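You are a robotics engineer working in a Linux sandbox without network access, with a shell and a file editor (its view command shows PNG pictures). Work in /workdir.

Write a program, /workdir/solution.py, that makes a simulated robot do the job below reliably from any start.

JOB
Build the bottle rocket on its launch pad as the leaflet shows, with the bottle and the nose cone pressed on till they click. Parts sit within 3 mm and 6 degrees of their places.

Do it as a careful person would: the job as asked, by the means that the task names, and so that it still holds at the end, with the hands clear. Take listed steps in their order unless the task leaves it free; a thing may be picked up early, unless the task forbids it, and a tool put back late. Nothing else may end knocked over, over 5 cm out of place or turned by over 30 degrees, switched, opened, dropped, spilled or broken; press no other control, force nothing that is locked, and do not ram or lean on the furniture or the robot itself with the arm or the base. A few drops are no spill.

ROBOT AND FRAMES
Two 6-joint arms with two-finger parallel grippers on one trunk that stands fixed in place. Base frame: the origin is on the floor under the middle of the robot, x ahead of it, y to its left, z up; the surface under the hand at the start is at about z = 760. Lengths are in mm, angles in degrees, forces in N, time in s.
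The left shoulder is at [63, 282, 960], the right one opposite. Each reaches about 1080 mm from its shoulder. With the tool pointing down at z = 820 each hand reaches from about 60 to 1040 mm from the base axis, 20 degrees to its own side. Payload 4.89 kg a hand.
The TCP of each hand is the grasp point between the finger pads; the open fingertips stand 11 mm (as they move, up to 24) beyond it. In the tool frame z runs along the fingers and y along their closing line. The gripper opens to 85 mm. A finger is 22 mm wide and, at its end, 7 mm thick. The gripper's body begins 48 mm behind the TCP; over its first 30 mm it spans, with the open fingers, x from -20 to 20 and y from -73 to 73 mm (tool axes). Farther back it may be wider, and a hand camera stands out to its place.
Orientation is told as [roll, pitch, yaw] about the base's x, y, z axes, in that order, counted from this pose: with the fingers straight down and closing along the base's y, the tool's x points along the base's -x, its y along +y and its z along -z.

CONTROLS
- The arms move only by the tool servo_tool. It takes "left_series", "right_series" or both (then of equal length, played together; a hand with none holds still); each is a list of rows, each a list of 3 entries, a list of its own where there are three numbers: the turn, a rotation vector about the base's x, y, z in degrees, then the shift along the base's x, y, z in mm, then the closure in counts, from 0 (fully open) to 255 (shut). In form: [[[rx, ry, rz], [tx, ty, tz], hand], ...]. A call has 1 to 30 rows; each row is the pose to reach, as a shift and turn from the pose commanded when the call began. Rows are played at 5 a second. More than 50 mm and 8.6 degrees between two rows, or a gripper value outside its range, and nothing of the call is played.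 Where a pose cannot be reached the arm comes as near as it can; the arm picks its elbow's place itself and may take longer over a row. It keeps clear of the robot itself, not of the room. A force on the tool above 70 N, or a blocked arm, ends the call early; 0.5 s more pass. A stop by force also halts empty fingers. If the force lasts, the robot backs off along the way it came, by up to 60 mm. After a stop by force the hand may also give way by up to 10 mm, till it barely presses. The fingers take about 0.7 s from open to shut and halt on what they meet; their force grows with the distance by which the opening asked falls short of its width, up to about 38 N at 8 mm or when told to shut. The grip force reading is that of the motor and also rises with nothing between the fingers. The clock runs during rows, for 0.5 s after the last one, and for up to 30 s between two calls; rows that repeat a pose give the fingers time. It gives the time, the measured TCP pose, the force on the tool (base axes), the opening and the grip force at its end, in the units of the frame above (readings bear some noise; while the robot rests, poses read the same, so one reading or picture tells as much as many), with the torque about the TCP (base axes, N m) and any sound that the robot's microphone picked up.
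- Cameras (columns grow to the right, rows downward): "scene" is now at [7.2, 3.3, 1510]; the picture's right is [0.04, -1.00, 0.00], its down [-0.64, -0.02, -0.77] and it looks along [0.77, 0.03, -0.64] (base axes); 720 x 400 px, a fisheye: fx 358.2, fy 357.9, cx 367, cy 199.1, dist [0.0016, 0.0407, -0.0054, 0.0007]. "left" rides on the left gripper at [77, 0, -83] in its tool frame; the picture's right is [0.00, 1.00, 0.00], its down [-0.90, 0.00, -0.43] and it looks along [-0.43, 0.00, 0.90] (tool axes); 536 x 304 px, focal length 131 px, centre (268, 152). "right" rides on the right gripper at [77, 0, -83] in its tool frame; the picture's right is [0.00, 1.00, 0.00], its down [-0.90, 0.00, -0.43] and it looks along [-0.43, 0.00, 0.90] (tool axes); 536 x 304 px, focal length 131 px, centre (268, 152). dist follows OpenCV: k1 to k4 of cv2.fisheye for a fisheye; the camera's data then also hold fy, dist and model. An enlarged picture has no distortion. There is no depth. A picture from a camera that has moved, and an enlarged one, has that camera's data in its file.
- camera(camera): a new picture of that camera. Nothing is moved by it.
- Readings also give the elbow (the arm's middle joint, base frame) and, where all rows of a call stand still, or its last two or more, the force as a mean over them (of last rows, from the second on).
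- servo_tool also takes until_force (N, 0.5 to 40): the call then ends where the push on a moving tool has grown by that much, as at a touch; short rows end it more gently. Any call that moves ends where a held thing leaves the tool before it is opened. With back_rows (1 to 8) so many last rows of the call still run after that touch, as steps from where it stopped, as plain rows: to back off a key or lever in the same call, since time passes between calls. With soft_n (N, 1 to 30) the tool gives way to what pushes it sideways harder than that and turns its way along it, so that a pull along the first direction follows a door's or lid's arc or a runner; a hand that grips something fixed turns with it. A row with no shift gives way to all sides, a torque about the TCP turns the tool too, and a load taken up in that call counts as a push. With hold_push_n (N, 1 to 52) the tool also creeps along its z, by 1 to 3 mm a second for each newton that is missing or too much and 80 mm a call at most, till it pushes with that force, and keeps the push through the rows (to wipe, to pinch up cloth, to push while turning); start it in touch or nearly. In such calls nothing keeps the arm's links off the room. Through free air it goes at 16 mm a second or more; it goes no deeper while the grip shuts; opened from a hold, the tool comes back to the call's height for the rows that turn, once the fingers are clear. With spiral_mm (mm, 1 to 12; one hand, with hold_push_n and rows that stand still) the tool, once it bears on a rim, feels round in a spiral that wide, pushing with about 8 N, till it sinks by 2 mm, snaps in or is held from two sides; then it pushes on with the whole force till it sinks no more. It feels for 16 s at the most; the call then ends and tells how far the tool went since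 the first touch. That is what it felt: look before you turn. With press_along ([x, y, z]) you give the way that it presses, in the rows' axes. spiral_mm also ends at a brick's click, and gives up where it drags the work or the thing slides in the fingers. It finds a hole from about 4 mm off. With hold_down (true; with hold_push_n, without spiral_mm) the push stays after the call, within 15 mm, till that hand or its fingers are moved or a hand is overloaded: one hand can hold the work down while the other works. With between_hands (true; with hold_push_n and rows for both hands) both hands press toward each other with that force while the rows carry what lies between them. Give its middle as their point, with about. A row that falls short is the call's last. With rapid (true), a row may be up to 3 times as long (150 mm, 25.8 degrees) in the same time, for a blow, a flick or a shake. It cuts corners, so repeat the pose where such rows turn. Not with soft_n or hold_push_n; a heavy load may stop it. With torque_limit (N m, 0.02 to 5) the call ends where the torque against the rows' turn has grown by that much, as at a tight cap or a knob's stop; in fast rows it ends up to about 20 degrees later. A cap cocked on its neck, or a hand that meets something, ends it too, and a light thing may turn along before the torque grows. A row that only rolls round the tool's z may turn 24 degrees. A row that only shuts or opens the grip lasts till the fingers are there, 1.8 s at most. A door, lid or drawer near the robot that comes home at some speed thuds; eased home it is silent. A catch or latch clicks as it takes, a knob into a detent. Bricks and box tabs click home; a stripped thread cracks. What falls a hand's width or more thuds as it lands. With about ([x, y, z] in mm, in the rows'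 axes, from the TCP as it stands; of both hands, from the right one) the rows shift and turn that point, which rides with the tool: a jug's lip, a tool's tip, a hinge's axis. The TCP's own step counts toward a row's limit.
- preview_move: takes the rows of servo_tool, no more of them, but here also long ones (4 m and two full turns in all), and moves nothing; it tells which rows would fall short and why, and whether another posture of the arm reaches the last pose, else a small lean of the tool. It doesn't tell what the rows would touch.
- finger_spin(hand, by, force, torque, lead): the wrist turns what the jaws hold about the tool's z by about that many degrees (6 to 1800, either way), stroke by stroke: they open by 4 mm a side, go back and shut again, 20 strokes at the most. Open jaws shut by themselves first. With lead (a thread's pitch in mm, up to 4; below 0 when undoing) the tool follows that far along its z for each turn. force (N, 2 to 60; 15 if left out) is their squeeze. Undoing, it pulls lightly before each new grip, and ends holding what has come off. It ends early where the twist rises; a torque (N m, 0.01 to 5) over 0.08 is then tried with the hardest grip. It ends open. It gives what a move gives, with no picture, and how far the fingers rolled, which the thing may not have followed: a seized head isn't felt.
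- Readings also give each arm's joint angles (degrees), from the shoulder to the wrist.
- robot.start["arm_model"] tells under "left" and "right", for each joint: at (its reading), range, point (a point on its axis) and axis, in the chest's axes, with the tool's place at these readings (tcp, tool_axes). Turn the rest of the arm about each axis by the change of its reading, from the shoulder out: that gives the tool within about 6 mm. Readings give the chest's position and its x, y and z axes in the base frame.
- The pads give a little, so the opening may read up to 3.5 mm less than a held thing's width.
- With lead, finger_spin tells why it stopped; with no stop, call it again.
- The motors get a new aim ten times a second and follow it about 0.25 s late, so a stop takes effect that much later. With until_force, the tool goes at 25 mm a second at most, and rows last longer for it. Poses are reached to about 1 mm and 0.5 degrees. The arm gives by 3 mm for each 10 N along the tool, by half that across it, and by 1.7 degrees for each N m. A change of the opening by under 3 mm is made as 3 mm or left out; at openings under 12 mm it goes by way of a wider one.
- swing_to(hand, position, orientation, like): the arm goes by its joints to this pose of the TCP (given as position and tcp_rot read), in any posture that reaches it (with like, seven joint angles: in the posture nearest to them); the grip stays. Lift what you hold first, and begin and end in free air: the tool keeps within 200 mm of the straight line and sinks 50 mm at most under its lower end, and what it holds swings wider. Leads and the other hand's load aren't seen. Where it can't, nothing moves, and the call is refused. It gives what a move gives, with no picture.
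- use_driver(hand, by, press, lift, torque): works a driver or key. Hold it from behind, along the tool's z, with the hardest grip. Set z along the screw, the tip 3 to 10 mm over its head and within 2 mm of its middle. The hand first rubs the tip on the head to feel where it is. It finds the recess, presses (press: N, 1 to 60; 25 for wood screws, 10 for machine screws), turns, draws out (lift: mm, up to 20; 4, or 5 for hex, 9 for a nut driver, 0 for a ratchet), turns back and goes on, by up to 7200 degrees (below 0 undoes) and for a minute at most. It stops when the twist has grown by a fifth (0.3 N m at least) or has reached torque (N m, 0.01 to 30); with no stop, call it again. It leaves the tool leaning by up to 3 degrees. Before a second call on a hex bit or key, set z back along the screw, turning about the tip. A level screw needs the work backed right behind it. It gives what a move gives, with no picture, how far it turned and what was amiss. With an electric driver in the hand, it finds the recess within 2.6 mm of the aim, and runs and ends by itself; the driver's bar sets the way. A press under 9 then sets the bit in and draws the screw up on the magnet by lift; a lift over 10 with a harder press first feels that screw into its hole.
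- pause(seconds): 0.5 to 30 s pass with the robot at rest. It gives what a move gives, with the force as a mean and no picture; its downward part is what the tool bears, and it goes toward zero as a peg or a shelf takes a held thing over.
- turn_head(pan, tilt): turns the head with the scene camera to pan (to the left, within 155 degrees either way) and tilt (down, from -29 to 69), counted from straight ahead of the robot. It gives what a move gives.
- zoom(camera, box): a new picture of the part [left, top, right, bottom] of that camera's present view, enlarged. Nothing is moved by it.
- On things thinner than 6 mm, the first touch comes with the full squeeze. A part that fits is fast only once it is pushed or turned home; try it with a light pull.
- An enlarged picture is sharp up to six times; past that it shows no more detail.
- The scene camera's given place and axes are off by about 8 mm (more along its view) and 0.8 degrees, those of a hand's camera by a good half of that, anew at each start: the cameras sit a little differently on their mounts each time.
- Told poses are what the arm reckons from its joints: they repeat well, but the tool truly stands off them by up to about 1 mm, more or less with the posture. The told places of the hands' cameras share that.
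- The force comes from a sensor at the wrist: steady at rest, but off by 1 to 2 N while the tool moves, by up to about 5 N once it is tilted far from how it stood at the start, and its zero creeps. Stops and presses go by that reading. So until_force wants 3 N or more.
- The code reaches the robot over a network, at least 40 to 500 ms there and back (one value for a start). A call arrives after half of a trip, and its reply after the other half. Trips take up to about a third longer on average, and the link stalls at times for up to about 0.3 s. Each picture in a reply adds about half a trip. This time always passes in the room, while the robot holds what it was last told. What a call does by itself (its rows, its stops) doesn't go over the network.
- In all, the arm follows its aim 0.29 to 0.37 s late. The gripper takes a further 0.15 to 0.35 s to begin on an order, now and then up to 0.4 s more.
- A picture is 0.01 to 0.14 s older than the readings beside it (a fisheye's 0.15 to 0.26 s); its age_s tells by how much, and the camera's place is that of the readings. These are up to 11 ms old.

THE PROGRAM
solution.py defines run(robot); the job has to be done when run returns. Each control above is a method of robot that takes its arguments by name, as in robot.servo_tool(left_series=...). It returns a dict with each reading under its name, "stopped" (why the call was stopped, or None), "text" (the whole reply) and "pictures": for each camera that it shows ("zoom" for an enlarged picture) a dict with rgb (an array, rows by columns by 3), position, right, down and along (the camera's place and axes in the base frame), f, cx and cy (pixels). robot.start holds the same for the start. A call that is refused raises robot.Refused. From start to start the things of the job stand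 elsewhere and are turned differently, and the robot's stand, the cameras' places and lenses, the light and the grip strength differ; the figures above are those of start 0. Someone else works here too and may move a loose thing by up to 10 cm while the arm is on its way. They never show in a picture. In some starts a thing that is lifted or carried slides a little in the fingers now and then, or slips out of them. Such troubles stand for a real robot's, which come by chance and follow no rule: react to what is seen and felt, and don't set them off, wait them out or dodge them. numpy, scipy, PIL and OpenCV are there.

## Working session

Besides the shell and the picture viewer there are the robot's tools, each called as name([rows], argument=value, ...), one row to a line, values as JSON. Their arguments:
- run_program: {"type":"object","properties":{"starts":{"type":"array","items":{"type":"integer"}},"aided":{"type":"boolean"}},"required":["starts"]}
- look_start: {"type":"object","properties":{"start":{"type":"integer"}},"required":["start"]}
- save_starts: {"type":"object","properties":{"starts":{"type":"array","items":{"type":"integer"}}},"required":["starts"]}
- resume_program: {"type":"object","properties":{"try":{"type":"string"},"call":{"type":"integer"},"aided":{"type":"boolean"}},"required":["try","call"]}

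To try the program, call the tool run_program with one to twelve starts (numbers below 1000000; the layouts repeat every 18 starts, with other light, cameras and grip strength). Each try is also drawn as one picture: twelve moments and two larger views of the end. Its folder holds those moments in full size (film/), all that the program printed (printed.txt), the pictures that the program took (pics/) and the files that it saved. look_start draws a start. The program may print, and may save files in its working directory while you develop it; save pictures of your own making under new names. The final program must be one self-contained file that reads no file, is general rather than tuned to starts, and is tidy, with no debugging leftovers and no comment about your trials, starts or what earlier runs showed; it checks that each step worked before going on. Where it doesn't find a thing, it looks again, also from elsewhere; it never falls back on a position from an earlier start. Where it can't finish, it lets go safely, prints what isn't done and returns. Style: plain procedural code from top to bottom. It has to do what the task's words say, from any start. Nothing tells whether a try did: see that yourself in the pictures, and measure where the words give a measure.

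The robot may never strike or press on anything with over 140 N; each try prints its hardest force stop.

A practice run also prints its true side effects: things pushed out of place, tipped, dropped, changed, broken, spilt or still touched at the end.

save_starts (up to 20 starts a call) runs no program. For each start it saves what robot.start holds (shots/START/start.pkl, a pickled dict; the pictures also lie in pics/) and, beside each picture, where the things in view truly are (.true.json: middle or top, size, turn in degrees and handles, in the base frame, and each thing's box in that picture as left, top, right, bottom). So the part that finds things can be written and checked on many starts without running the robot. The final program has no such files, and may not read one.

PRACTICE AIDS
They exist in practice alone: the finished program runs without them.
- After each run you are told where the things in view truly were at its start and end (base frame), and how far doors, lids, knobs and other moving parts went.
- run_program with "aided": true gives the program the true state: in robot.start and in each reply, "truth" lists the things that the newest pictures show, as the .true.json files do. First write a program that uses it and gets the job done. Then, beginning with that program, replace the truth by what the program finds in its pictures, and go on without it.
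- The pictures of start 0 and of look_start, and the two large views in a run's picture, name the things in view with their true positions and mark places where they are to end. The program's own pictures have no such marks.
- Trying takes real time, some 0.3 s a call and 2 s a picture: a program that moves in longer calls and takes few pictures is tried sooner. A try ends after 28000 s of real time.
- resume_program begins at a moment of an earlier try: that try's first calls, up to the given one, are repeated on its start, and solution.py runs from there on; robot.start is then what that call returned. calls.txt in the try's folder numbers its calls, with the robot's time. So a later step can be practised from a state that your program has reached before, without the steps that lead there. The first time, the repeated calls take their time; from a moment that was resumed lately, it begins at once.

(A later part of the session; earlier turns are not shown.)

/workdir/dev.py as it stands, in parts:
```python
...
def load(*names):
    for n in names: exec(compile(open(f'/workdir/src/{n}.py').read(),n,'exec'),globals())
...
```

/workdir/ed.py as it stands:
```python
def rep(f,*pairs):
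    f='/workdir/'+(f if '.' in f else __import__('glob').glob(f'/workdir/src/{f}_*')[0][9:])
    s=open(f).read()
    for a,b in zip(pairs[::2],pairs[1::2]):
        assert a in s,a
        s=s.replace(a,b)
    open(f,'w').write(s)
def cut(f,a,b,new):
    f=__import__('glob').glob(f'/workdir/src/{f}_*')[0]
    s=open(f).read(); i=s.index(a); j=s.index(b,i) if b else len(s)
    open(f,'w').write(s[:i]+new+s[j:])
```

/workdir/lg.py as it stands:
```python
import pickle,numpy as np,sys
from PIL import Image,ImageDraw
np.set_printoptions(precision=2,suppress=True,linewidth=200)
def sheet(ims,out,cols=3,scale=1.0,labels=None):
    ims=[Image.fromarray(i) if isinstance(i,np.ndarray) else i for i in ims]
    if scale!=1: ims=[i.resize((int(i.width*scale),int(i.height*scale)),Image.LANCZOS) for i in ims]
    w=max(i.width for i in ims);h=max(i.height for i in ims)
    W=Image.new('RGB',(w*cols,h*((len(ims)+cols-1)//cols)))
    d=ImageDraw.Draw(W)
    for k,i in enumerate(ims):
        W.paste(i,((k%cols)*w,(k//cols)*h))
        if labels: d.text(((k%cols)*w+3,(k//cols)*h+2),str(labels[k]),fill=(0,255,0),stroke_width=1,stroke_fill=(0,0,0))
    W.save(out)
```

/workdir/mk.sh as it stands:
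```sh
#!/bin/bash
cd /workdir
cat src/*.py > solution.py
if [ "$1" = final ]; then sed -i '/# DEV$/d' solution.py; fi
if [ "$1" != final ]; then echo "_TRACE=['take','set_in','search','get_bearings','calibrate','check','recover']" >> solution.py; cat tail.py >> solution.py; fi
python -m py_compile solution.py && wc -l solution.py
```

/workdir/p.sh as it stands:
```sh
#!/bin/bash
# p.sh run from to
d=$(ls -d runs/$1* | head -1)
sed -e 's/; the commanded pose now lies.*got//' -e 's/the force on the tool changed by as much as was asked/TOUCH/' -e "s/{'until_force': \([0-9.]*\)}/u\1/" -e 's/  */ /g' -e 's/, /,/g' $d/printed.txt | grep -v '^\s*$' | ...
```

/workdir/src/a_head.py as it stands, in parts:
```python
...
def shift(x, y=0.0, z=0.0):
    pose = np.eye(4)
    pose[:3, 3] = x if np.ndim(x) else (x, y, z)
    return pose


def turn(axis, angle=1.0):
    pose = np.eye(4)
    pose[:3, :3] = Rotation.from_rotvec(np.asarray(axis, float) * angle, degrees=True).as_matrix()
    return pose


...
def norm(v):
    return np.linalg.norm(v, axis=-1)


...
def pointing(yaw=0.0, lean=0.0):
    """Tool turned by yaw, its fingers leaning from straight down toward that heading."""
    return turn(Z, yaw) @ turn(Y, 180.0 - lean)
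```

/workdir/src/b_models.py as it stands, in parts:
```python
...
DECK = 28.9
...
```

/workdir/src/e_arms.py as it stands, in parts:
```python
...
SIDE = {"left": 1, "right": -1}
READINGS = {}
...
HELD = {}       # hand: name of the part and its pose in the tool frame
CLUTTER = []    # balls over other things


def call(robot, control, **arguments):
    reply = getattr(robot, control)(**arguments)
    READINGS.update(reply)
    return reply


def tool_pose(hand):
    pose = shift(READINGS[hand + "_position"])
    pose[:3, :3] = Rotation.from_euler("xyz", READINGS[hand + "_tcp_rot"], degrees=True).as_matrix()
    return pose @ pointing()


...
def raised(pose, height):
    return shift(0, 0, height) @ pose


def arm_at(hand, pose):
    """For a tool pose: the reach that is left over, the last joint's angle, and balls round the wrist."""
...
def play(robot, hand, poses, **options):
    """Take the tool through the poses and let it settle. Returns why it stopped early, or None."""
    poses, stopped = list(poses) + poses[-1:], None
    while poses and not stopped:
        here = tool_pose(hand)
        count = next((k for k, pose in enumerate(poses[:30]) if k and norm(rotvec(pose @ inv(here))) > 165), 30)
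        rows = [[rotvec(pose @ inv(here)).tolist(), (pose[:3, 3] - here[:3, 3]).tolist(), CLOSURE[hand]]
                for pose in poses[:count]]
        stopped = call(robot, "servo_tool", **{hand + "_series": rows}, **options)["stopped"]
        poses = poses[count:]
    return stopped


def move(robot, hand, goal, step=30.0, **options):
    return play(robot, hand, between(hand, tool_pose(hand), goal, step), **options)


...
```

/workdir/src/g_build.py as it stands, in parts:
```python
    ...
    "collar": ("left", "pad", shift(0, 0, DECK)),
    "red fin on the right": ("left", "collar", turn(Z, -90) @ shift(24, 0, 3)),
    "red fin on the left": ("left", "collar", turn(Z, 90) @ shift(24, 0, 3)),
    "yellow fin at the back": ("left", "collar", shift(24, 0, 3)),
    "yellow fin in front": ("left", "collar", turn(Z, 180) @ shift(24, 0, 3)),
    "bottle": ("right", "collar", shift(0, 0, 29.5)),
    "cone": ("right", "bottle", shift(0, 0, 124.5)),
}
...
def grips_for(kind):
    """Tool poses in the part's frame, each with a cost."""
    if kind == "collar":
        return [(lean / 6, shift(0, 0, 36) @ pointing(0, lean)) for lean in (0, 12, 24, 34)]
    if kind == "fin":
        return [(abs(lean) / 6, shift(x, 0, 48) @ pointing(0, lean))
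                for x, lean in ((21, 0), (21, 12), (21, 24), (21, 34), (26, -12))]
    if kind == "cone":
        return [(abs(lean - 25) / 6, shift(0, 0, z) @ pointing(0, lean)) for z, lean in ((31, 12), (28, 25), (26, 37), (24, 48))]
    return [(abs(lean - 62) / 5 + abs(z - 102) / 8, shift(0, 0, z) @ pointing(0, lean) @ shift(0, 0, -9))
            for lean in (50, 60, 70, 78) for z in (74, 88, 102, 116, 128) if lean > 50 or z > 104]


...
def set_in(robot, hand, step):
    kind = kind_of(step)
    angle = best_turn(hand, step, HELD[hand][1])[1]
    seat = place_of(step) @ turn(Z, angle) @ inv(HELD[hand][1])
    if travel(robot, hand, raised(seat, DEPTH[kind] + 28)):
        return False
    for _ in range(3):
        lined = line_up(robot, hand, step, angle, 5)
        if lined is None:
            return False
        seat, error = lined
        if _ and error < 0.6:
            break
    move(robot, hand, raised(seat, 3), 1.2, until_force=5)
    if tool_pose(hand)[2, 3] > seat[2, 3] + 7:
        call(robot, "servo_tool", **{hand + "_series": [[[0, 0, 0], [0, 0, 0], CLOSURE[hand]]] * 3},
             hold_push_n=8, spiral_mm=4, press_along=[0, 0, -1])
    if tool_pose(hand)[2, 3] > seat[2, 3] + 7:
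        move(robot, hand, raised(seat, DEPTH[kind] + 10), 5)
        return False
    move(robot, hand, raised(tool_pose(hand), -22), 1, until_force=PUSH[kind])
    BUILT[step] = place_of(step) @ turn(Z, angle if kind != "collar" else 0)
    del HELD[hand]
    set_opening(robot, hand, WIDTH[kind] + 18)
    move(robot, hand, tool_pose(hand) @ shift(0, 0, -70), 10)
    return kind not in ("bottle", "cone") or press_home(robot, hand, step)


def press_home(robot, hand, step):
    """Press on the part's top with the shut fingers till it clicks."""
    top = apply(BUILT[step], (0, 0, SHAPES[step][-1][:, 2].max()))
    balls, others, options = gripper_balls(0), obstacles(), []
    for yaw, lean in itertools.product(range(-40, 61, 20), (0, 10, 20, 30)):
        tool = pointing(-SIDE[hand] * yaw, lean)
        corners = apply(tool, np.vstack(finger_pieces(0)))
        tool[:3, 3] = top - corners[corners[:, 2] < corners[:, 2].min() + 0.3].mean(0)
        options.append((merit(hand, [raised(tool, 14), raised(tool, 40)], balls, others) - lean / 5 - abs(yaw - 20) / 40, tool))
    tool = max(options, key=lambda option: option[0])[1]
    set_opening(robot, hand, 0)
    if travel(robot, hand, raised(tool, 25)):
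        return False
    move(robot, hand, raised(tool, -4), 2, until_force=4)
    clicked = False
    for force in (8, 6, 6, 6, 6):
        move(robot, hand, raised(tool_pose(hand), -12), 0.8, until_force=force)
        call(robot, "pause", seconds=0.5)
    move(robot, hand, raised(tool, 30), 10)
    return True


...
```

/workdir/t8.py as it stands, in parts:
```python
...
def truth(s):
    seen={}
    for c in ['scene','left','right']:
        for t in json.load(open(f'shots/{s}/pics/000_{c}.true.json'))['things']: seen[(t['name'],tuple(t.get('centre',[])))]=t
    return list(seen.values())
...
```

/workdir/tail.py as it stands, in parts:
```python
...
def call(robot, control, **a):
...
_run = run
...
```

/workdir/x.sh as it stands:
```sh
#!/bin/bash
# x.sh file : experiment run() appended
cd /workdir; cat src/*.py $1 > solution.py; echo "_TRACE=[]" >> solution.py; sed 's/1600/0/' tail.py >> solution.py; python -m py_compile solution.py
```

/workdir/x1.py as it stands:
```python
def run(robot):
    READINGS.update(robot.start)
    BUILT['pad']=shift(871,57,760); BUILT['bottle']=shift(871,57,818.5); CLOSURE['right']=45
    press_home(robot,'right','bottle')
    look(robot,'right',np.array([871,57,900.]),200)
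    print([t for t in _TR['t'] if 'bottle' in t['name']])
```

resume_program(try="012_start0", call=158, aided=true)

```text
start 0: the program ran to its end; ended at 357 s after 14 calls; force stops 0; side effects: none; picture: runs/013_start0/film.png
truly, at the start (base frame, mm): launch pad middle [871.0, 57.0, 802.0], turned -82.0 degrees; fin collar middle [811.0, 206.0, 791.0], turned 140.0 degrees; rocket fin middle [881.0, 324.0, 800.0], turned 5.0 degrees; rocket fin middle [884.0, 284.0, 800.0], turned 5.0 degrees; rocket fin middle [888.0, 244.0, 800.0], turned 5.0 degrees; rocket fin middle [891.0, 204.0, 800.0], turned 5.0 degrees; rocket bottle middle [839.0, -219.0, 794.0], turned 4.0 degrees; nose cone middle [828.0, -117.0, 805.0], turned -90.0 degrees; short bottle sleeve middle [825.0, 455.0, 804.0], turned -90.0 degrees; rocket first parts board middle [845.0, 260.0, 770.0], turned -85.0 degrees; tall bottle sleeve middle [825.0, 585.0, 817.0], turned -90.0 degrees; plain bank tube middle [955.0, 460.0, 810.0], turned -90.0 degrees; glue gun switch middle [865.0, -366.0, 846.0], turned to -12.0 degrees (shut -12.0, open 12.0)
truly, at the end (base frame, mm): launch pad middle [871.0, 57.0, 802.0], turned -82.0 degrees; fin collar middle [871.0, 57.0, 812.0], turned 87.0 degrees; rocket fin middle [868.0, 9.0, 824.0], turned -93.0 degrees; rocket fin middle [919.0, 54.0, 824.0], turned -3.0 degrees; rocket fin middle [874.0, 105.0, 824.0], turned 87.0 degrees; rocket fin middle [823.0, 60.0, 824.0], turned 177.0 degrees; rocket bottle middle [871.0, 57.0, 893.0], turned -125.0 degrees; nose cone middle [828.0, -117.0, 805.0], turned -90.0 degrees; leaflet middle [1067.0, 17.0, 893.0], turned -91.0 degrees; rocket first parts board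 middle [845.0, 260.0, 770.0], turned -85.0 degrees; rocket second parts board middle [860.0, -155.0, 772.0], turned -90.0 degrees; short bottle sleeve middle [825.0, 455.0, 804.0], turned -90.0 degrees; tall bottle sleeve middle [825.0, 585.0, 817.0], turned -90.0 degrees
truly, parts that move: glue gun switch turns from -12 (shut) to 12 (open) degrees: -12 at the start, -12 to -12 on the way, -12 at the end; glue gun trigger slides from 0 (shut) to 10 (open) mm: -0 at the start, -0 to -0 on the way, -0 at the end
 in row 9 (right hand): the force on the tool changed by as much as was asked; the commanded pose now lies on the row's line, as far along as the tool got 
  #5 t341.2 r n0 {'seconds': 0.5} p[867.0, 55.5, 992.7] r[-0.3, -29.8, 20.2] F[-0.1, -0.4, -1.3] w0.0/27  
  #6 t343.6 r n16 {'until_force': 6} p[867.1, 55.5, 992.6] r[-0.3, -30.2, 20.2] F[0.3, -0.7, -0.6] w0.0/28 stopped in row 7 (right hand): the force on the tool changed by as much as was asked; the commanded pose now lies on the row's line, as far along as the tool got 
  #7 t344.9 r n0 {'seconds': 0.5} p[867.0, 55.5, 992.6] r[-0.3, -30.2, 20.2] F[0.0, -0.8, -1.1] w0.0/27  
  #8 t347.1 r n16 {'until_force': 6} p[866.8, 55.3, 992.6] r[-0.3, -30.2, 20.2] F[0.2, -0.8, -0.4] w0.0/27 stopped in row 6 (right hand): the force on the tool changed by as much as was asked; the commanded pose now lies on the row's line, as far along as the tool got 
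  #9 t348.4 r n0 {'seconds': 0.5} p[866.8, 55.3, 992.7] r[-0.3, -30.2, 20.2] F[0.2, -1.2, -1.1] w0.0/26  
  #10 t350.5 r n16 {'until_force': 6} p[866.6, 55.3, 992.7] r[-0.3, -30.2, 20.2] F[0.4, -0.8, -1.0] w0.0/27 stopped in row 6 (right hand): the force on the tool changed by as much as was asked; the commanded pose now lies on the row's line, as far along as the tool got 
  #11 t351.9 r n0 {'seconds': 0.5} p[866.6, 55.3, 992.7] r[-0.3, -30.2, 20.2] F[0.0, -0.9, -1.6] w0.0/27  
  #12 t354.0 r n16 {'until_force': 6} p[867.3, 55.2, 992.6] r[-0.3, -30.1, 20.2] F[0.3, -0.7, -0.6] w0.0/27 stopped in row 6 (right hand): the force on the tool changed by as much as was asked; the commanded pose now lies on the row's line, as far along as the tool got 
  #13 t355.4 r n0 {'seconds': 0.5} p[867.3, 55.3, 992.6] r[-0.3, -30.2, 20.2] F[0.1, -0.6, -1.3] w0.0/27  
  #14 t357.1 r n4  p[867.1, 55.5, 1020.2] r[-0.1, -29.6, 20.1] F[0.1, -0.9, -2.2] w0.0/27  
Traceback (most recent call last):
  File "solution.py", line 1132, in run
    try: _run(robot)
         ~~~~^^^^^^^
  File "solution.py", line 1070, in run
    look(robot,'right',np.array([871,57,900.]),200)
    ~~~~^^^^^^^^^^^^^^^^^^^^^^^^^^^^^^^^^^^^^^^^^^^
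  File "solution.py", line 1093, in look
    v = _look(robot, hand, point, span); v['n'] = _N[0]; v['hand'] = hand; v['truth'] = _TR.get('t'); v['fits'] = []; _VIEWS.append(v); return v
  File "solution.py", line 716, in look
    whole = view_of(hand, robot.start["pictures"][hand])
                          ~~~~~~~~~~~~~~~~~~~~~~~^^^^^^
KeyError: 'right'

END ['bottle'] 14
```

```bash
cd /workdir && python - <<'E'
from ed import *
rep('g','''    for force in (8, 6, 6, 6, 6):
        move(robot, hand, raised(tool_pose(hand), -12), 0.8, until_force=force)
        call(robot, "pause", seconds=0.5)
''','''    for force in (10, 13, 16, 19, 22, 25, 28, 31):
        move(robot, hand, raised(tool_pose(hand), -18), 0.8, until_force=force)
        print(READINGS['text'][-300:])
''')
rep('tail.py','''def run(robot):
    try: _run(robot)''','''def run(robot):
    if 'left' not in (robot.start.get('pictures') or {}) or 'right' not in robot.start['pictures']:
        robot.start['pictures'] = {h: robot.camera(camera=h)['pictures'][h] for h in SIDE}
    try: _run(robot)''')
E
./x.sh x1.py
```

```text
(no output)
```

resume_program(try="012_start0", call=158, aided=true)

```text
start 0: the program ran to its end; ended at 378 s after 15 calls; force stops 0; side effects: rocket bottle is still touched; picture: runs/014_start0/film.png
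truly, at the start (base frame, mm): launch pad middle [871.0, 57.0, 802.0], turned -82.0 degrees; fin collar middle [811.0, 206.0, 791.0], turned 140.0 degrees; rocket fin middle [881.0, 324.0, 800.0], turned 5.0 degrees; rocket fin middle [884.0, 284.0, 800.0], turned 5.0 degrees; rocket fin middle [888.0, 244.0, 800.0], turned 5.0 degrees; rocket fin middle [891.0, 204.0, 800.0], turned 5.0 degrees; rocket bottle middle [839.0, -219.0, 794.0], turned 4.0 degrees; nose cone middle [828.0, -117.0, 805.0], turned -90.0 degrees; short bottle sleeve middle [825.0, 455.0, 804.0], turned -90.0 degrees; rocket first parts board middle [845.0, 260.0, 770.0], turned -85.0 degrees; tall bottle sleeve middle [825.0, 585.0, 817.0], turned -90.0 degrees; plain bank tube middle [955.0, 460.0, 810.0], turned -90.0 degrees; glue gun switch middle [865.0, -366.0, 846.0], turned to -12.0 degrees (shut -12.0, open 12.0)
truly, at the end (base frame, mm): launch pad middle [871.0, 57.0, 802.0], turned -82.0 degrees; fin collar middle [872.0, 57.0, 812.0], turned 87.0 degrees; rocket fin middle [869.0, 9.0, 824.0], turned -93.0 degrees; rocket fin middle [874.0, 105.0, 824.0], turned 87.0 degrees; rocket fin middle [824.0, 60.0, 824.0], turned 177.0 degrees; rocket bottle middle [872.0, 57.0, 892.0], turned -125.0 degrees; nose cone middle [828.0, -117.0, 805.0], turned -90.0 degrees; leaflet middle [1067.0, 17.0, 893.0], turned -91.0 degrees; rocket first parts board middle [845.0, 260.0, 770.0], turned -85.0 degrees; rocket second parts board middle [860.0, -155.0, 772.0], turned -90.0 degrees; short bottle sleeve middle [825.0, 455.0, 804.0], turned -90.0 degrees; coin middle [1035.0, -279.0, 765.0], turned 60.0 degrees; tall bottle sleeve middle [825.0, 585.0, 817.0], turned -90.0 degrees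; coin middle [1008.0, -295.0, 765.0], turned 110.0 degrees
truly, parts that move: glue gun switch turns from -12 (shut) to 12 (open) degrees: -12 at the start, -12 to -12 on the way, -12 at the end
until_force': 22} p[866.8, 55.9, 991.5] r[0.0, -30.7, 19.8] F[-0.6, -0.6, 2.0] w0.0/28 stopped in row 21 (right hand): the force on the tool changed by as much as was asked; the commanded pose now lies on the row's line, as far along as the tool got 
.0]
chest position: [-0.2, 0.0, 960.0]
chest axes: [[1.0, 0.0, 0.0001], [0.0, 1.0, 0.0], [-0.0001, 0.0, 1.0]]
head pan, tilt: [2.1, 39.8]
stopped in row 21 (right hand): the force on the tool changed by as much as was asked; the commanded pose now lies on the row's line, as far along as the tool got
  #9 t364.1 r n24 {'until_force': 25} p[867.0, 55.7, 991.5] r[0.2, -31.4, 19.7] F[-0.1, -1.5, 1.9] w0.0/28 stopped in row 24 (right hand): the force on the tool changed by as much as was asked; the commanded pose now lies on the row's line, as far along as the tool got 
.0]
chest position: [-0.2, 0.0, 960.0]
chest axes: [[1.0, 0.0, 0.0001], [0.0, 1.0, 0.0], [-0.0001, 0.0, 1.0]]
head pan, tilt: [2.1, 39.8]
stopped in row 24 (right hand): the force on the tool changed by as much as was asked; the commanded pose now lies on the row's line, as far along as the tool got
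  #10 t369.8 r n24 {'until_force': 28} p[866.3, 55.6, 991.2] r[0.2, -32.5, 19.7] F[-2.2, -1.6, 27.0] w0.0/27  
_joint angles: [22.7, 51.1, 0.0, 51.5, 135.1, 91.4, 2.5]
right_elbow: [363.0, -286.0, 1227.1]
right joints allow a turn about the tool's z of: [170.0, -170.0]
chest position: [-0.8, -0.2, 960.0]
chest axes: [[1.0, 0.0, 0.0009], [0.0, 1.0, 0.0001], [-0.0009, -0.0001, 1.0]]
head pan, tilt: [2.1, 39.8]
  #11 t375.6 r n24 {'until_force': 31} p[865.4, 55.5, 990.7] r[0.2, -33.9, 19.7] F[-3.2, -2.6, 52.6] w0.0/28  
_joint angles: [22.7, 50.9, 0.0, 52.9, 137.5, 91.4, 2.5]
right_elbow: [361.1, -287.0, 1228.0]
right joints allow a turn about the tool's z of: [170.0, -170.0]
chest position: [-1.3, -0.1, 960.0]
chest axes: [[1.0, 0.0, 0.0017], [0.0, 1.0, 0.0002], [-0.0017, -0.0002, 1.0]]
head pan, tilt: [2.1, 39.8]
  #12 t377.3 r n4  p[867.7, 56.4, 991.5] r[-0.1, -28.0, 19.9] F[-1.0, -0.5, 9.5] w0.0/28  
[{'name': 'rocket bottle', 'centre': [872.0, 57.0, 892.0], 'size': [52.0, 52.0, 147.0], 'yaw': -125.0, 'tilt': 0, 'foot_top_z': [818.0, 965.0]}, {'name': 'short bottle sleeve', 'centre': [825.0, 455.0, 804.0], 'size': [92.0, 92.0, 88.0], 'yaw': -90.0, 'tilt': 0, 'foot_top_z': [760.0, 848.0]}, {'name': 'tall bottle sleeve', 'centre': [825.0, 585.0, 817.0], 'size': [92.0, 92.0, 115.0], 'yaw': -90.0, 'tilt': 0, 'foot_top_z': [760.0, 875.0]}]
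END ['bottle'] 13
```

```bash
cd /workdir && ./p.sh 014_start0 | grep '#\|heard\|bottle' | cut -c1-200
```

```text
 #1 t331.0 r n5 p[802.6,23.4,922.1] r[-1.1,-71.8,27.8] F[0.9,-2.8,-2.8] w0.0/27 
 #2 t334.4 r n12 p[867.5,55.0,1015.9] r[0.3,-29.8,19.7] F[-0.2,-1.2,-1.6] w0.0/27 
 #3 t338.2 r n16 u4 p[866.2,56.0,992.6] r[0.3,-29.8,19.7] F[-0.2,-1.0,-0.6] w0.0/27 stopped in row 15 (right hand): TOUCH 
 #4 t341.1 r n24 u10 p[866.1,56.1,992.6] r[-0.2,-30.5,19.9] F[-0.2,-0.7,-0.4] w0.0/27 stopped in row 10 (right hand): TOUCH 
 #5 t344.5 r n24 u13 p[866.5,56.1,992.6] r[0.0,-30.3,19.8] F[-0.7,-1.4,1.0] w0.0/28 stopped in row 13 (right hand): TOUCH 
 #6 t348.9 r n24 u16 p[866.8,56.1,991.5] r[0.0,-30.3,19.8] F[-0.1,-0.9,0.0] w0.0/28 stopped in row 18 (right hand): TOUCH {'heard': 'snap'}
heard: snap
 #7 t353.4 r n24 u19 p[866.7,55.8,991.5] r[0.2,-30.8,19.7] F[-0.8,-0.8,1.5] w0.0/28 stopped in row 18 (right hand): TOUCH 
 #8 t358.5 r n24 u22 p[866.8,55.9,991.5] r[0.0,-30.7,19.8] F[-0.6,-0.6,2.0] w0.0/28 stopped in row 21 (right hand): TOUCH 
 #9 t364.1 r n24 u25 p[867.0,55.7,991.5] r[0.2,-31.4,19.7] F[-0.1,-1.5,1.9] w0.0/28 stopped in row 24 (right hand): TOUCH 
 #10 t369.8 r n24 u28 p[866.3,55.6,991.2] r[0.2,-32.5,19.7] F[-2.2,-1.6,27.0] w0.0/27 
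 #11 t375.6 r n24 u31 p[865.4,55.5,990.7] r[0.2,-33.9,19.7] F[-3.2,-2.6,52.6] w0.0/28 
 #12 t377.3 r n4 p[867.7,56.4,991.5] r[-0.1,-28.0,19.9] F[-1.0,-0.5,9.5] w0.0/28 
[{'name': 'rocket bottle','centre': [872.0,57.0,892.0],'size': [52.0,52.0,147.0],'yaw': -125.0,'tilt': 0,'foot_top_z': [818.0,965.0]},{'name': 'short bottle sleeve','centre': [825.0,455.0,804.0],'size
END ['bottle'] 13
```

```bash
cd /workdir && cat t8.py && cat dev.py && sed -n '/^def press_home/,/^def run/p' src/g_build.py
```

```text
from dev import *
import dev,json,time
load('d_find','e_arms','f_look','g_build'); from dev import *
def truth(s):
    seen={}
    for c in ['scene','left','right']:
        for t in json.load(open(f'shots/{s}/pics/000_{c}.true.json'))['things']: seen[(t['name'],tuple(t.get('centre',[])))]=t
    return list(seen.values())
for s in range(18):
    st=pickle.load(open(f'shots/{s}/start.pkl','rb')); READINGS.update(st); T=truth(s)
    LOOSE.clear();BUILT.clear();SCENE.clear();CLUTTER.clear()
    V=[view_of(h,st['pictures'][h]) for h in SIDE]
    SCENE['mat']=m=find_mat(V); SCENE['leaflet']=(m[0]+198,m[1]+70,m[1]+506); CLUTTER.extend(find_clutter(v) for v in V)
    g=lambda n:[t for t in T if t['name']==n]
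    BUILT['pad']=shift(*g('launch pad')[0]['centre'][:2],760)
    t=g('fin collar')[0]; LOOSE['collar']=[shift(t['centre'])@turn(Z,t['yaw'])@shift(0,0,-22.5)]
    F=[shift(t['centre'])@turn(Z,t['yaw'])@shift(-24.1,0,-31) for t in sorted(g('rocket fin'),key=lambda t:t['centre'][1])]
    LOOSE['yellow fin']=F[::2]; LOOSE['red fin']=F[1::2]
    LOOSE['cone']=[shift(g('nose cone')[0]['centre'])@shift(0,0,-36)]
    t=g('rocket bottle')[0]
    out=[]
    bs=[shift(t['centre'])@turn(Z,t['yaw']+f)@turn(Y,88)@shift(0,0,-73.5) for f in (0,180)] if t['tilt']>45 else [shift(t['centre'])@shift(0,0,-73.5)]
    LOOSE['bottle']=bs[:1]; t0=time.time()
    for step,(hand,_,_) in STEPS.items():
      for b in (bs if step=='bottle' else [0]):
        if step=='bottle': LOOSE['bottle']=[b]; BUILT.pop('bottle',None)
        c=choose_grip(hand,step)
        if c is None: out.append(step+' NONE'); BUILT[step]=place_of(step); continue
        pose,a,grip=c; k=kind_of(step); tool=pose@turn(Z,a)@grip
        r1=room(hand,tool,gripper_balls(WIDTH[k]+18),obstacles(pose)); LOOSE[part_of(step)]=[p for p in LOOSE[part_of(step)] if p is not pose]
        _,a2=best_turn(hand,step,inv(grip)); t2=place_of(step)@turn(Z,a2)@grip
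        r2=room(hand,t2,gripper_balls(WIDTH[k]+6),obstacles()); r3=arm_at(hand,raised(t2,DEPTH[k]+28))[0]
        out.append(f"{k[:3]} L{angle_between(grip[:3,2],-Z):.0f}"+(f"z{grip[2,3]:.0f}" if k=='bottle' else '')+f" {r1[0]:.0f}/{r1[1]:.0f} {min(r2[0],r3):.0f}/{r2[1]:.0f}")
        BUILT[step]=place_of(step)
    print(s,' | '.join(out),round(time.time()-t0,1))
import pickle,sys,glob
import numpy as np
from lg import sheet
from PIL import Image
def load(*names):
    for n in names: exec(compile(open(f'/workdir/src/{n}.py').read(),n,'exec'),globals())
load('a_head','b_models','c_vision')
def mkview(l,mount=None):
    c=l['pic']; A=np.array([c['right'],c['down'],c['along']]).T
    U,_,V=np.linalg.svd(A); A=U@V
    tool=np.eye(4); tool[:3,:3]=A@MOUNT[:3,:3].T; tool[:3,3]=l['pose'][0]
    return dict(rgb=c['rgb'],f=c['f'],centre=np.array([c['cx'],c['cy']])-.5,tool=tool,camera=tool@(MOUNT if mount is None else mount),opening=l.get('w',85.))
def draw(view,layers,pose,k=2,im=None,col=(0,255,0)):
    if im is None: im=cv2.resize(view['rgb'],None,fx=k,fy=k,interpolation=cv2.INTER_CUBIC)
    for pieces,c in layers:
        P,n=outline(view,pieces,pose)
        if not len(P): continue
        hid=hidden_by_fingers(view,apply(pose,P))
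        for (u,v),h in zip(project(view,apply(pose,P)),hid):
            cv2.circle(im,(int(round((u+.5)*k-.5)),int(round((v+.5)*k-.5))),0 if k<2 else 1,(0,255,255) if h else col,-1)
    return im
np.set_printoptions(precision=2,suppress=True,linewidth=200)
def calib(l):
    v=mkview(l); P=[apply(inv(MOUNT),p) for p in finger_pieces(v['opening'])]
    p,q=fit([v],[(P,'not bright')],v['camera'],(3,3,5,.35,.35,.35),8,fingers_hide=False)
    return MOUNT@inv(inv(v['camera'])@p)
def dataset(d):
    L=pickle.load(open(f'runs/{d}/log.pkl','rb')); T=[t for l in L for t in (l.get('truth') or [])]
    if d.startswith('004'):
        J=pickle.load(open('joint.pkl','rb')); M={h:MOUNT@shift(J[d,h][:3])@turn(J[d,h][3:]) for h in('left','right')}
    else: M={h:calib([l for l in L if l['tag']=='finger' and l['hand']==h][0]) for h in('left','right')}
    V=[]
    for l in L:
        if 'hand' in l:
            v=mkview(l,M[l['hand']]); v['tag']=l['tag']; v['hand']=l['hand']; v['truth']=l['truth']; V.append(v)
    return V,T
DS=['004_start15']+[f'005_start{s}' for s in (1,2,4,8)]
def press_home(robot, hand, step):
    """Press on the part's top with the shut fingers till it clicks."""
    top = apply(BUILT[step], (0, 0, SHAPES[step][-1][:, 2].max()))
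    balls, others, options = gripper_balls(0), obstacles(), []
    for yaw, lean in itertools.product(range(-40, 61, 20), (0, 10, 20, 30)):
        tool = pointing(-SIDE[hand] * yaw, lean)
        corners = apply(tool, np.vstack(finger_pieces(0)))
        tool[:3, 3] = top - corners[corners[:, 2] < corners[:, 2].min() + 0.3].mean(0)
        options.append((merit(hand, [raised(tool, 14), raised(tool, 40)], balls, others) - lean / 5 - abs(yaw - 20) / 40, tool))
    tool = max(options, key=lambda option: option[0])[1]
    set_opening(robot, hand, 0)
    if travel(robot, hand, raised(tool, 25)):
        return False
    move(robot, hand, raised(tool, -4), 2, until_force=4)
    clicked = False
    for force in (10, 13, 16, 19, 22, 25, 28, 31):
        move(robot, hand, raised(tool_pose(hand), -18), 0.8, until_force=force)
        print(READINGS['text'][-300:])
    move(robot, hand, raised(tool, 30), 10)
    return True


def run(robot):
```

```bash
cd /workdir && python - <<'E'
from ed import *
rep('e','''CLUTTER = []    # balls over other things
''','''CLUTTER = []    # balls over other things
AIM = {}        # hand: the commanded pose while the tool is kept from it
SOUNDS = []
''','''    READINGS.update(reply)
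''','''    READINGS.update(reply)
    SOUNDS.extend(reply["heard"].split(", ") if reply.get("heard") else [])
''','''        here = tool_pose(hand)
        count''','''        here = AIM.pop(hand, tool_pose(hand))
        count''','''        poses = poses[count:]
    return stopped''','''        if not stopped and "until_force" in options and norm((poses[:count][-1] - tool_pose(hand))[:3, 3]) > 2:
            AIM[hand] = poses[:count][-1]
        poses = poses[count:]
    return stopped''')
rep('g','''    clicked = False
    for force in (10, 13, 16, 19, 22, 25, 28, 31):
        move(robot, hand, raised(tool_pose(hand), -18), 0.8, until_force=force)
        print(READINGS['text'][-300:])
    move(robot, hand, raised(tool, 30), 10)
    return True
''','''    for force in (21, 28, 35):
        if "snap" not in SOUNDS:
            move(robot, hand, raised(tool_pose(hand), -force), force / 28, until_force=force)
    move(robot, hand, raised(tool, 30), 10)
    return "snap" in SOUNDS
''','''    move(robot, hand, raised(seat, 3), 1.2, until_force=5)
''','''    SOUNDS.clear()
    move(robot, hand, raised(seat, 3), 1.2, until_force=5)
''','''not in ("bottle", "cone") or press_home''','''not in ("bottle", "cone") or "snap" in SOUNDS or press_home''')
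E
python t8.py
```

```text
0 col L12 117/16 65/17 | fin L24 120/-0 42/8 | fin L0 78/1 33/5 | fin L24 120/32 68/8 | fin L0 66/33 56/5 | bot L78z104 36/-2 120/42 | bot L50z122 20/12 120/68 | con L25 120/20 38/4 1.0
1 col L12 120/29 76/17 | fin L12 120/0 33/7 | fin L0 59/1 46/5 | fin L12 119/32 36/7 | fin L0 48/33 61/5 | bot L78z76 58/20 120/22 | bot L70z77 115/12 120/28 | con L25 120/20 58/4 1.0
2 col L0 120/30 120/18 | fin L12 120/5 116/6 | fin L12 120/4 116/6 | fin L0 120/33 120/5 | fin L0 120/33 73/5 | bot L60z132 105/15 120/81 | bot L70z105 88/27 120/56 | con L25 120/20 120/4 0.9
3 col L12 120/29 72/17 | fin L12 120/0 31/7 | fin L0 82/1 47/5 | fin L24 120/32 76/8 | fin L0 68/28 64/5 | bot L70z77 115/16 120/28 | bot L78z104 72/20 120/42 | con L25 120/20 120/4 1.0
4 col L0 120/30 80/18 | fin L12 75/4 29/6 | fin L12 52/5 116/6 | fin L0 120/33 40/5 | fin L0 93/33 71/5 | bot L60z106 119/26 120/55 | con L25 120/20 118/4 0.8
5 col L0 120/30 115/18 | fin L12 111/5 69/6 | fin L12 120/5 116/6 | fin L0 120/33 75/5 | fin L0 120/33 51/5 | bot L60z106 120/33 120/56 | con L25 120/20 94/4 0.8
6 col L12 119/17 56/17 | fin L24 120/-0 36/8 | fin L0 85/0 27/5 | fin L24 120/32 60/8 | fin L0 57/33 48/5 | bot L70z105 76/23 120/55 | bot L78z104 117/16 120/42 | con L25 120/20 55/4 0.9
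7 col L0 120/30 54/18 | fin L12 69/5 10/6 | fin L12 60/5 90/6 | fin L12 120/32 63/7 | fin L0 120/33 49/5 | bot L60z120 113/16 119/68 | bot L70z91 92/13 119/41 | con L25 120/20 52/4 1.1
8 col L0 120/21 120/18 | fin L12 120/5 60/6 | fin L12 120/4 116/6 | fin L0 120/33 90/5 | fin L0 120/33 119/5 | bot L70z91 115/13 120/41 | bot L78z76 120/12 120/22 | con L25 120/20 120/4 1.0
9 col L0 120/30 67/18 | fin L12 70/5 18/6 | fin L12 59/5 108/6 | fin L12 120/32 76/7 | fin L0 110/33 65/5 | bot L78z76 101/10 119/22 | bot L78z76 57/15 119/22 | con L25 120/20 96/4 1.0
10 col L0 120/30 55/18 | fin L0 106/1 30/5 | fin L0 82/1 78/5 | fin L12 120/32 64/7 | fin L0 68/33 92/5 | bot L70z91 114/13 120/41 | bot L78z76 119/12 120/22 | con L25 120/20 120/4 1.0
11 col L0 120/30 113/18 | fin L12 119/5 70/6 | fin L12 107/5 116/6 | fin L0 120/33 72/5 | fin L0 120/11 43/5 | bot L70z91 74/17 120/43 | bot L78z76 64/19 120/22 | con L25 120/20 76/4 0.9
12 col L12 120/29 32/17 | fin L34 119/-0 39/8 | fin L0 30/1 8/5 | fin L24 119/32 36/8 | yellow fin in front NONE | bottle NONE | bot L60z92 31/12 119/41 | con L25 120/20 108/4 1.0
13 col L0 120/30 79/18 | fin L12 108/5 21/6 | fin L12 89/5 116/6 | fin L0 120/33 42/5 | fin L0 120/33 96/5 | bot L78z76 74/20 120/22 | bot L70z105 118/15 120/55 | con L25 120/20 120/4 1.0
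14 col L0 120/17 50/18 | fin L12 120/1 56/7 | fin L0 84/1 74/5 | fin L12 120/32 58/7 | fin L0 75/33 86/5 | bot L78z76 118/10 120/22 | bot L78z90 61/26 120/35 | con L25 120/20 120/4 1.0
15 col L0 120/30 120/18 | fin L12 120/5 77/6 | fin L12 120/5 116/6 | fin L0 120/33 96/5 | fin L0 120/31 86/5 | bot L70z105 92/12 119/55 | bot L70z91 115/17 119/41 | con L25 120/20 120/4 1.0
16 col L0 120/30 120/18 | fin L12 111/5 109/6 | fin L12 120/5 116/6 | fin L0 120/33 113/5 | fin L0 120/33 45/5 | bot L70z91 118/13 120/43 | bot L78z104 64/20 120/49 | con L25 120/20 105/4 1.0
17 col L12 120/29 70/17 | fin L24 120/0 50/8 | fin L0 63/1 40/5 | fin L24 120/32 74/8 | fin L0 51/33 61/5 | bot L78z104 70/24 120/42 | bot L78z104 117/11 120/42 | con L25 120/20 64/4 1.0
```

```bash
cd /workdir && cat > t9.py <<'E'
exec(open('t8.py').read().split('for s in range(18)')[0])
s=12
st=pickle.load(open(f'shots/{s}/start.pkl','rb')); T=truth(s)
for t in T: print(t['name'],t.get('centre'),t.get('yaw'),t.get('tilt'))
g=lambda n:[t for t in T if t['name']==n]
F=[shift(t['centre'])@turn(Z,t['yaw'])@shift(-24.1,0,-31) for t in sorted(g('rocket fin'),key=lambda t:t['centre'][1])]
c=shift(*g('launch pad')[0]['centre'][:2],760+DECK)
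for lean in (-24,-18,-12,-6,0,6,12):
  for flip in (0,180):
    grip=shift(21,0,48)@pointing(0,lean)@turn(Z,flip)
    pl=c@turn(Z,180)@shift(24,0,3)@grip
    print(lean,flip,[(round(arm_at('left',f@grip)[0]),round(arm_at('left',raised(f@grip,60))[0]),round(arm_at('left',f@grip@shift(0,0,-85))[0])) for f in F], 'place',[np.round(arm_at('left',raised(pl,h))[:2]) for h in (0,46,70)])
E
python t9.py
```

```text
launch pad [849.0, -51.0, 802.0] -74.0 0
fin collar [818.0, 140.0, 791.0] -87.0 0
rocket fin [899.0, 205.0, 800.0] 3.0 0
rocket fin [901.0, 165.0, 800.0] 3.0 0
rocket fin [904.0, 125.0, 800.0] 3.0 0
rocket fin [906.0, 85.0, 800.0] 3.0 0
rocket bottle [920.0, -263.0, 795.0] 10.0 91
nose cone [830.0, -238.0, 805.0] -94.0 0
glue gun switch [865.0, -466.0, 846.0] None None
hot glue stick [865.0, -536.0, 865.0] 0.0 60
hot glue gun [865.0, -496.0, 815.0] 90.0 0
short bottle sleeve [825.0, 355.0, 804.0] -90.0 0
glue gun trigger [865.0, -505.0, 804.0] None None
rocket second parts board [860.0, -278.0, 772.0] -94.0 0
rocket first parts board [861.0, 142.0, 770.0] -87.0 0
tall bottle sleeve [825.0, 485.0, 817.0] -90.0 0
-24 0 [(-87, -97, -132), (-73, -83, -118), (-59, -69, -105), (-48, -58, -94)] place [array([  97., -156.]), array([  97., -156.]), array([  97., -156.])]
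-24 180 [(-87, -97, -132), (-73, -83, -118), (-59, -69, -105), (-48, -58, -94)] place [array([117.,  24.]), array([114.,  24.]), array([109.,  24.])]
-18 0 [(-62, -72, -100), (-47, -57, -86), (-33, -43, -72), (-21, -32, -61)] place [array([  98., -155.]), array([  94., -155.]), array([  90., -155.])]
-18 180 [(-62, -72, -100), (-47, -57, -86), (-33, -43, -72), (-21, -32, -61)] place [array([101.,  25.]), array([94., 25.]), array([90., 25.])]
-12 0 [(-36, -46, -67), (-21, -31, -53), (-6, -17, -38), (6, -5, -27)] place [array([  81., -156.]), array([  74., -156.]), array([  69., -156.])]
-12 180 [(-36, -46, -67), (-21, -31, -53), (-6, -17, -38), (6, -5, -27)] place [array([81., 24.]), array([74., 24.]), array([69., 24.])]
-6 0 [(-11, -21, -34), (5, -5, -19), (20, 9, -4), (32, 22, 8)] place [array([  60., -156.]), array([  52., -156.]), array([  46., -156.])]
-6 180 [(-11, -21, -34), (5, -5, -19), (20, 9, -4), (16, 16, 8)] place [array([60., 24.]), array([52., 24.]), array([46., 24.])]
0 0 [(14, 4, -1), (30, 20, 15), (45, 35, 30), (58, 48, 42)] place [array([  37., -156.]), array([  29., -156.]), array([  23., -156.])]
0 180 [(14, 4, -1), (30, 20, 15), (31, 31, 30), (18, 18, 18)] place [array([37., 24.]), array([29., 24.]), array([23., 24.])]
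6 0 [(38, 29, 32), (54, 45, 48), (70, 61, 64), (83, 74, 77)] place [array([  14., -157.]), array([   5., -157.]), array([  -0., -157.])]
6 180 [(38, 29, 32), (45, 45, 46), (32, 32, 33), (19, 19, 19)] place [array([14., 23.]), array([ 5., 23.]), array([-0., 23.])]
12 0 [(60, 52, 64), (77, 69, 80), (94, 85, 97), (107, 98, 110)] place [array([ -10., -158.]), array([ -18., -158.]), array([ -24., -158.])]
12 180 [(59, 52, 61), (46, 46, 48), (33, 33, 34), (19, 19, 20)] place [array([-10.,  22.]), array([-18.,  22.]), array([-24.,  22.])]
```

```bash
cd /workdir && python - <<'E'
from ed import *
cut('g','    "red fin on the right"','    "bottle": ("right"','''    "red fin on the left": ("left", "collar", turn(Z, 90) @ shift(24, 0, 3)),
    "red fin on the right": ("left", "collar", turn(Z, -90) @ shift(24, 0, 3)),
    "yellow fin in front": ("left", "collar", turn(Z, 180) @ shift(24, 0, 3)),
    "yellow fin at the back": ("left", "collar", shift(24, 0, 3)),
''')
rep('g','((21, 0), (21, 12), (21, 24), (21, 34), (26, -12))','((21, 0), (21, 6), (21, 12), (21, 24), (21, 34), (24, -6), (26, -12))',
 'for lean in (50, 60, 70, 78) for','for lean in (50, 60, 70, 78, 88) for')
E
python t8.py | sed -n '8p;13p'; ./mk.sh
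```

```text
7 col L0 120/30 54/18 | fin L12 69/5 90/6 | fin L6 90/3 23/6 | fin L0 112/33 49/5 | fin L6 120/32 39/6 | bot L60z120 113/16 119/68 | bot L70z91 92/13 119/41 | con L25 120/20 52/4 1.2
12 col L12 120/29 32/17 | fin L6 29/3 22/6 | fin L34 118/-0 39/7 | fin L0 45/33 24/5 | fin L24 101/32 36/8 | bot L88z102 20/23 52/4 | bot L60z92 31/12 119/41 | con L25 120/20 108/4 1.2
1137 solution.py
```

run_program(starts=[1,2,3,5,6,7,8,12], aided=true)

```text
start 1: the program ran to its end; ended at 189 s after 101 calls; force stops 0; side effects: none; picture: runs/015_start1/film.png
truly, at the start (base frame, mm): launch pad middle [853.0, 47.0, 802.0], turned -85.0 degrees; fin collar middle [818.0, 245.0, 791.0], turned -88.0 degrees; rocket fin middle [901.0, 308.0, 800.0], turned 2.0 degrees; rocket fin middle [902.0, 268.0, 800.0], turned 2.0 degrees; rocket fin middle [904.0, 228.0, 800.0], turned 2.0 degrees; rocket fin middle [905.0, 189.0, 800.0], turned 2.0 degrees; rocket bottle middle [859.0, -209.0, 794.0], turned 50.0 degrees; nose cone middle [828.0, -117.0, 805.0], turned -90.0 degrees; glue gun switch middle [865.0, -366.0, 846.0], turned to -12.0 degrees (shut -12.0, open 12.0); rocket second parts board middle [860.0, -155.0, 772.0], turned -90.0 degrees; short bottle sleeve middle [825.0, 455.0, 804.0], turned -90.0 degrees; hot glue stick middle [865.0, -436.0, 865.0], turned 0.0 degrees; hot glue gun middle [865.0, -396.0, 815.0], turned 90.0 degrees; glue gun trigger middle [865.0, -405.0, 804.0], slid to -0.0 (shut 0.0, open 10.0); rocket first parts board middle [861.0, 247.0, 770.0], turned -88.0 degrees; tall bottle sleeve middle [825.0, 585.0, 817.0], turned -90.0 degrees
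truly, at the end (base frame, mm): launch pad middle [853.0, 47.0, 802.0], turned -85.0 degrees; fin collar middle [853.0, 47.0, 812.0], turned -89.0 degrees; rocket fin middle [853.0, 95.0, 824.0], turned 91.0 degrees; rocket fin middle [811.0, 211.0, 795.0], turned 102.0 degrees; rocket fin middle [854.0, -1.0, 824.0], turned -89.0 degrees; rocket fin middle [905.0, 188.0, 800.0], turned 2.0 degrees; rocket bottle middle [859.0, -209.0, 794.0], turned 50.0 degrees; nose cone middle [828.0, -117.0, 805.0], turned -90.0 degrees; rocket first parts board middle [861.0, 247.0, 770.0], turned -88.0 degrees; rocket second parts board middle [860.0, -155.0, 772.0], turned -90.0 degrees; leaflet middle [1063.0, 1.0, 893.0], turned -90.0 degrees; glue gun switch middle [865.0, -366.0, 846.0], turned to -12.0 degrees (shut -12.0, open 12.0); hot glue stick middle [865.0, -436.0, 865.0], turned 0.0 degrees; hot glue gun middle [865.0, -396.0, 815.0], turned 90.0 degrees; glue gun trigger middle [865.0, -405.0, 804.0], slid to -0.0 (shut 0.0, open 10.0); short bottle sleeve middle [825.0, 455.0, 804.0], turned -90.0 degrees
truly, parts that move: glue gun switch turns from -12 (shut) to 12 (open) degrees: -12 at the start, -12 to -12 on the way, -12 at the end; glue gun trigger slides from 0 (shut) to 10 (open) mm: -0 at the start, -0 to -0 on the way, -0 at the end
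the measured one
SET_IN left yellow fin in front -> False
  #96 t185.3 l n14  p[808.0, 46.5, 909.3] r[-0.2, 0.0, -179.6] F[-0.6, 0.1, 0.1] w0.0/21  
    held#97 yellow fin [ 829.1   46.8  861.3 -179.7    0.2] moved[ 0.1  0.  -0. ] share 0.00 err[-48.  -48.5  68.3  -0.7] tilt1
SET_IN left yellow fin in front -> False
  #98 t187.0 l n2  p[808.2, 47.6, 908.2] r[0.3, 0.4, -179.6] F[-0.8, 0.4, 0.2] w0.0/22  
    held#99 yellow fin [ 829.6   47.4  860.4 -179.6    0.5] moved[ 0.1  0.  -0. ] share 0.00 err[-47.7 -47.5  67.2  -0.6] tilt1
SET_IN left yellow fin in front -> False
  #100 t188.7 l n2  p[808.1, 46.6, 909.3] r[-0.2, 0.0, -179.6] F[-0.4, 0.3, 0.1] w0.0/22  
    held#101 yellow fin [ 829.2   46.9  861.3 -179.6    0.2] moved[ 0.1  0.  -0. ] share 0.00 err[-47.9 -48.4  68.3  -0.6] tilt1
SET_IN left yellow fin in front -> False
Not done: yellow fin in front
                                                                                                                                                                                                                                                                                                                                                                                                                                                                                                                                                                                                                                                                                                                                                                                                                                                                                                                                                                                                                                                                                                                                                                                                                                                                                                                                                                                                                                                                                                                                                                                             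                                                                   END ['red fin on the right'] 101

start 2: the program ran to its end; ended at 149 s after 80 calls; force stops 0; side effects: rocket fin2 is still touched; picture: runs/015_start2/film.png
truly, at the start (base frame, mm): launch pad middle [674.0, 75.0, 802.0], turned -98.0 degrees; fin collar middle [662.0, 257.0, 791.0], turned -87.0 degrees; rocket fin middle [744.0, 320.0, 800.0], turned 3.0 degrees; rocket fin middle [746.0, 280.0, 800.0], turned 3.0 degrees; rocket fin middle [748.0, 241.0, 800.0], turned 3.0 degrees; rocket fin middle [749.0, 201.0, 800.0], turned 3.0 degrees; rocket bottle middle [746.0, -86.0, 795.0], turned 152.0 degrees; nose cone middle [680.0, -148.0, 805.0], turned -85.0 degrees; short bottle sleeve middle [675.0, 455.0, 804.0], turned -90.0 degrees; rocket first parts board middle [705.0, 259.0, 770.0], turned -87.0 degrees; tall bottle sleeve middle [675.0, 585.0, 817.0], turned -90.0 degrees; rocket second parts board middle [715.0, -183.0, 772.0], turned -85.0 degrees; plain bank tube middle [805.0, 460.0, 810.0], turned -90.0 degrees; glue gun switch middle [715.0, -366.0, 846.0], turned to -12.0 degrees (shut -12.0, open 12.0)
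truly, at the end (base frame, mm): launch pad middle [675.0, 75.0, 802.0], turned -98.0 degrees; fin collar middle [674.0, 76.0, 812.0], turned -86.0 degrees; rocket fin middle [671.0, 123.0, 824.0], turned 94.0 degrees; rocket fin middle [746.0, 280.0, 800.0], turned 2.0 degrees; rocket fin middle [675.0, 24.0, 870.0], turned -90.0 degrees; rocket fin middle [749.0, 200.0, 800.0], turned 2.0 degrees; rocket bottle middle [746.0, -86.0, 795.0], turned 152.0 degrees; nose cone middle [680.0, -148.0, 805.0], turned -85.0 degrees; leaflet middle [920.0, 10.0, 893.0], turned -90.0 degrees; glue gun switch middle [715.0, -366.0, 846.0], turned to -12.0 degrees (shut -12.0, open 12.0); rocket second parts board middle [715.0, -183.0, 772.0], turned -85.0 degrees; hot glue stick middle [715.0, -436.0, 865.0], turned 0.0 degrees; rocket first parts board middle [705.0, 258.0, 770.0], turned -88.0 degrees; hot glue gun middle [715.0, -396.0, 815.0], turned 90.0 degrees; glue gun trigger middle [715.0, -405.0, 804.0], slid to -0.0 (shut 0.0, open 10.0); hot glue stick middle [827.0, -395.0, 813.0], turned 61.0 degrees
truly, parts that move: glue gun switch turns from -12 (shut) to 12 (open) degrees: -12 at the start, -12 to -12 on the way, -12 at the end; glue gun trigger slides from 0 (shut) to 10 (open) mm: -0 at the start, -0 to -0 on the way, -0 at the end
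2] moved[0.3 0.  0. ] share 0.23 err[-0.4  2.5 23.1  0.1] tilt0
SET_IN left red fin on the right -> False
  #75 t145.2 l n2  p[674.3, 25.8, 909.9] r[0.1, 11.9, -89.7] F[-0.5, 0.7, 0.6] w4.8/40  
    held#76 red fin [674.5  51.7 861.8 -89.9   0.2] moved[0.3 0.  0. ] share 0.23 err[-0.5  2.7 22.9  0.1] tilt0
SET_IN left red fin on the right -> False
  #77 t146.7 l n2  p[673.5, 25.8, 909.8] r[-0.3, 12.2, -89.7] F[-0.1, 0.2, 0.1] w4.8/41  
    held#78 red fin [673.4  52.  861.9 -89.9   0.4] moved[0.3 0.  0. ] share 0.22 err[-0.4  2.8 22.8  0.1] tilt0
SET_IN left red fin on the right -> False
  #79 t148.3 l n2  p[674.5, 24.9, 910.1] r[0.3, 12.2, -89.6] F[0.2, 0.3, 0.0] w4.8/41  
    held#80 red fin [674.9  51.1 862.2 -89.9   0.3] moved[0.3 0.  0. ] share 0.21 err[-0.2  2.9 23.1  0.1] tilt1
SET_IN left red fin on the right -> False
Not done: red fin on the right
                                                                                                                                                                                                                                                                                                                                                                                                                                                                                                                                                                                                                                                                                                                                                                                                                                                                                                                                                                                                                                                                                                                                                                                                                                                                                                                                                                                                                                                                                                                                                                                           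                                                                     END ['red fin on the left'] 80

start 3: the program ran to its end; ended at 207 s after 109 calls; force stops 0; side effects: rocket fin2 is still touched; picture: runs/015_start3/film.png
truly, at the start (base frame, mm): launch pad middle [819.0, -22.0, 802.0], turned -83.0 degrees; fin collar middle [772.0, 214.0, 791.0], turned -106.0 degrees; rocket fin middle [852.0, 215.0, 800.0], turned 0.0 degrees; rocket fin middle [852.0, 175.0, 800.0], turned 0.0 degrees; rocket fin middle [852.0, 135.0, 800.0], turned 0.0 degrees; rocket fin middle [852.0, 95.0, 800.0], turned 0.0 degrees; rocket bottle middle [866.0, -199.0, 794.0], turned 144.0 degrees; nose cone middle [776.0, -223.0, 805.0], turned -91.0 degrees; short bottle sleeve middle [775.0, 355.0, 804.0], turned -90.0 degrees; rocket first parts board middle [810.0, 155.0, 770.0], turned -90.0 degrees; tall bottle sleeve middle [775.0, 485.0, 817.0], turned -90.0 degrees; rocket second parts board middle [807.0, -261.0, 772.0], turned -91.0 degrees
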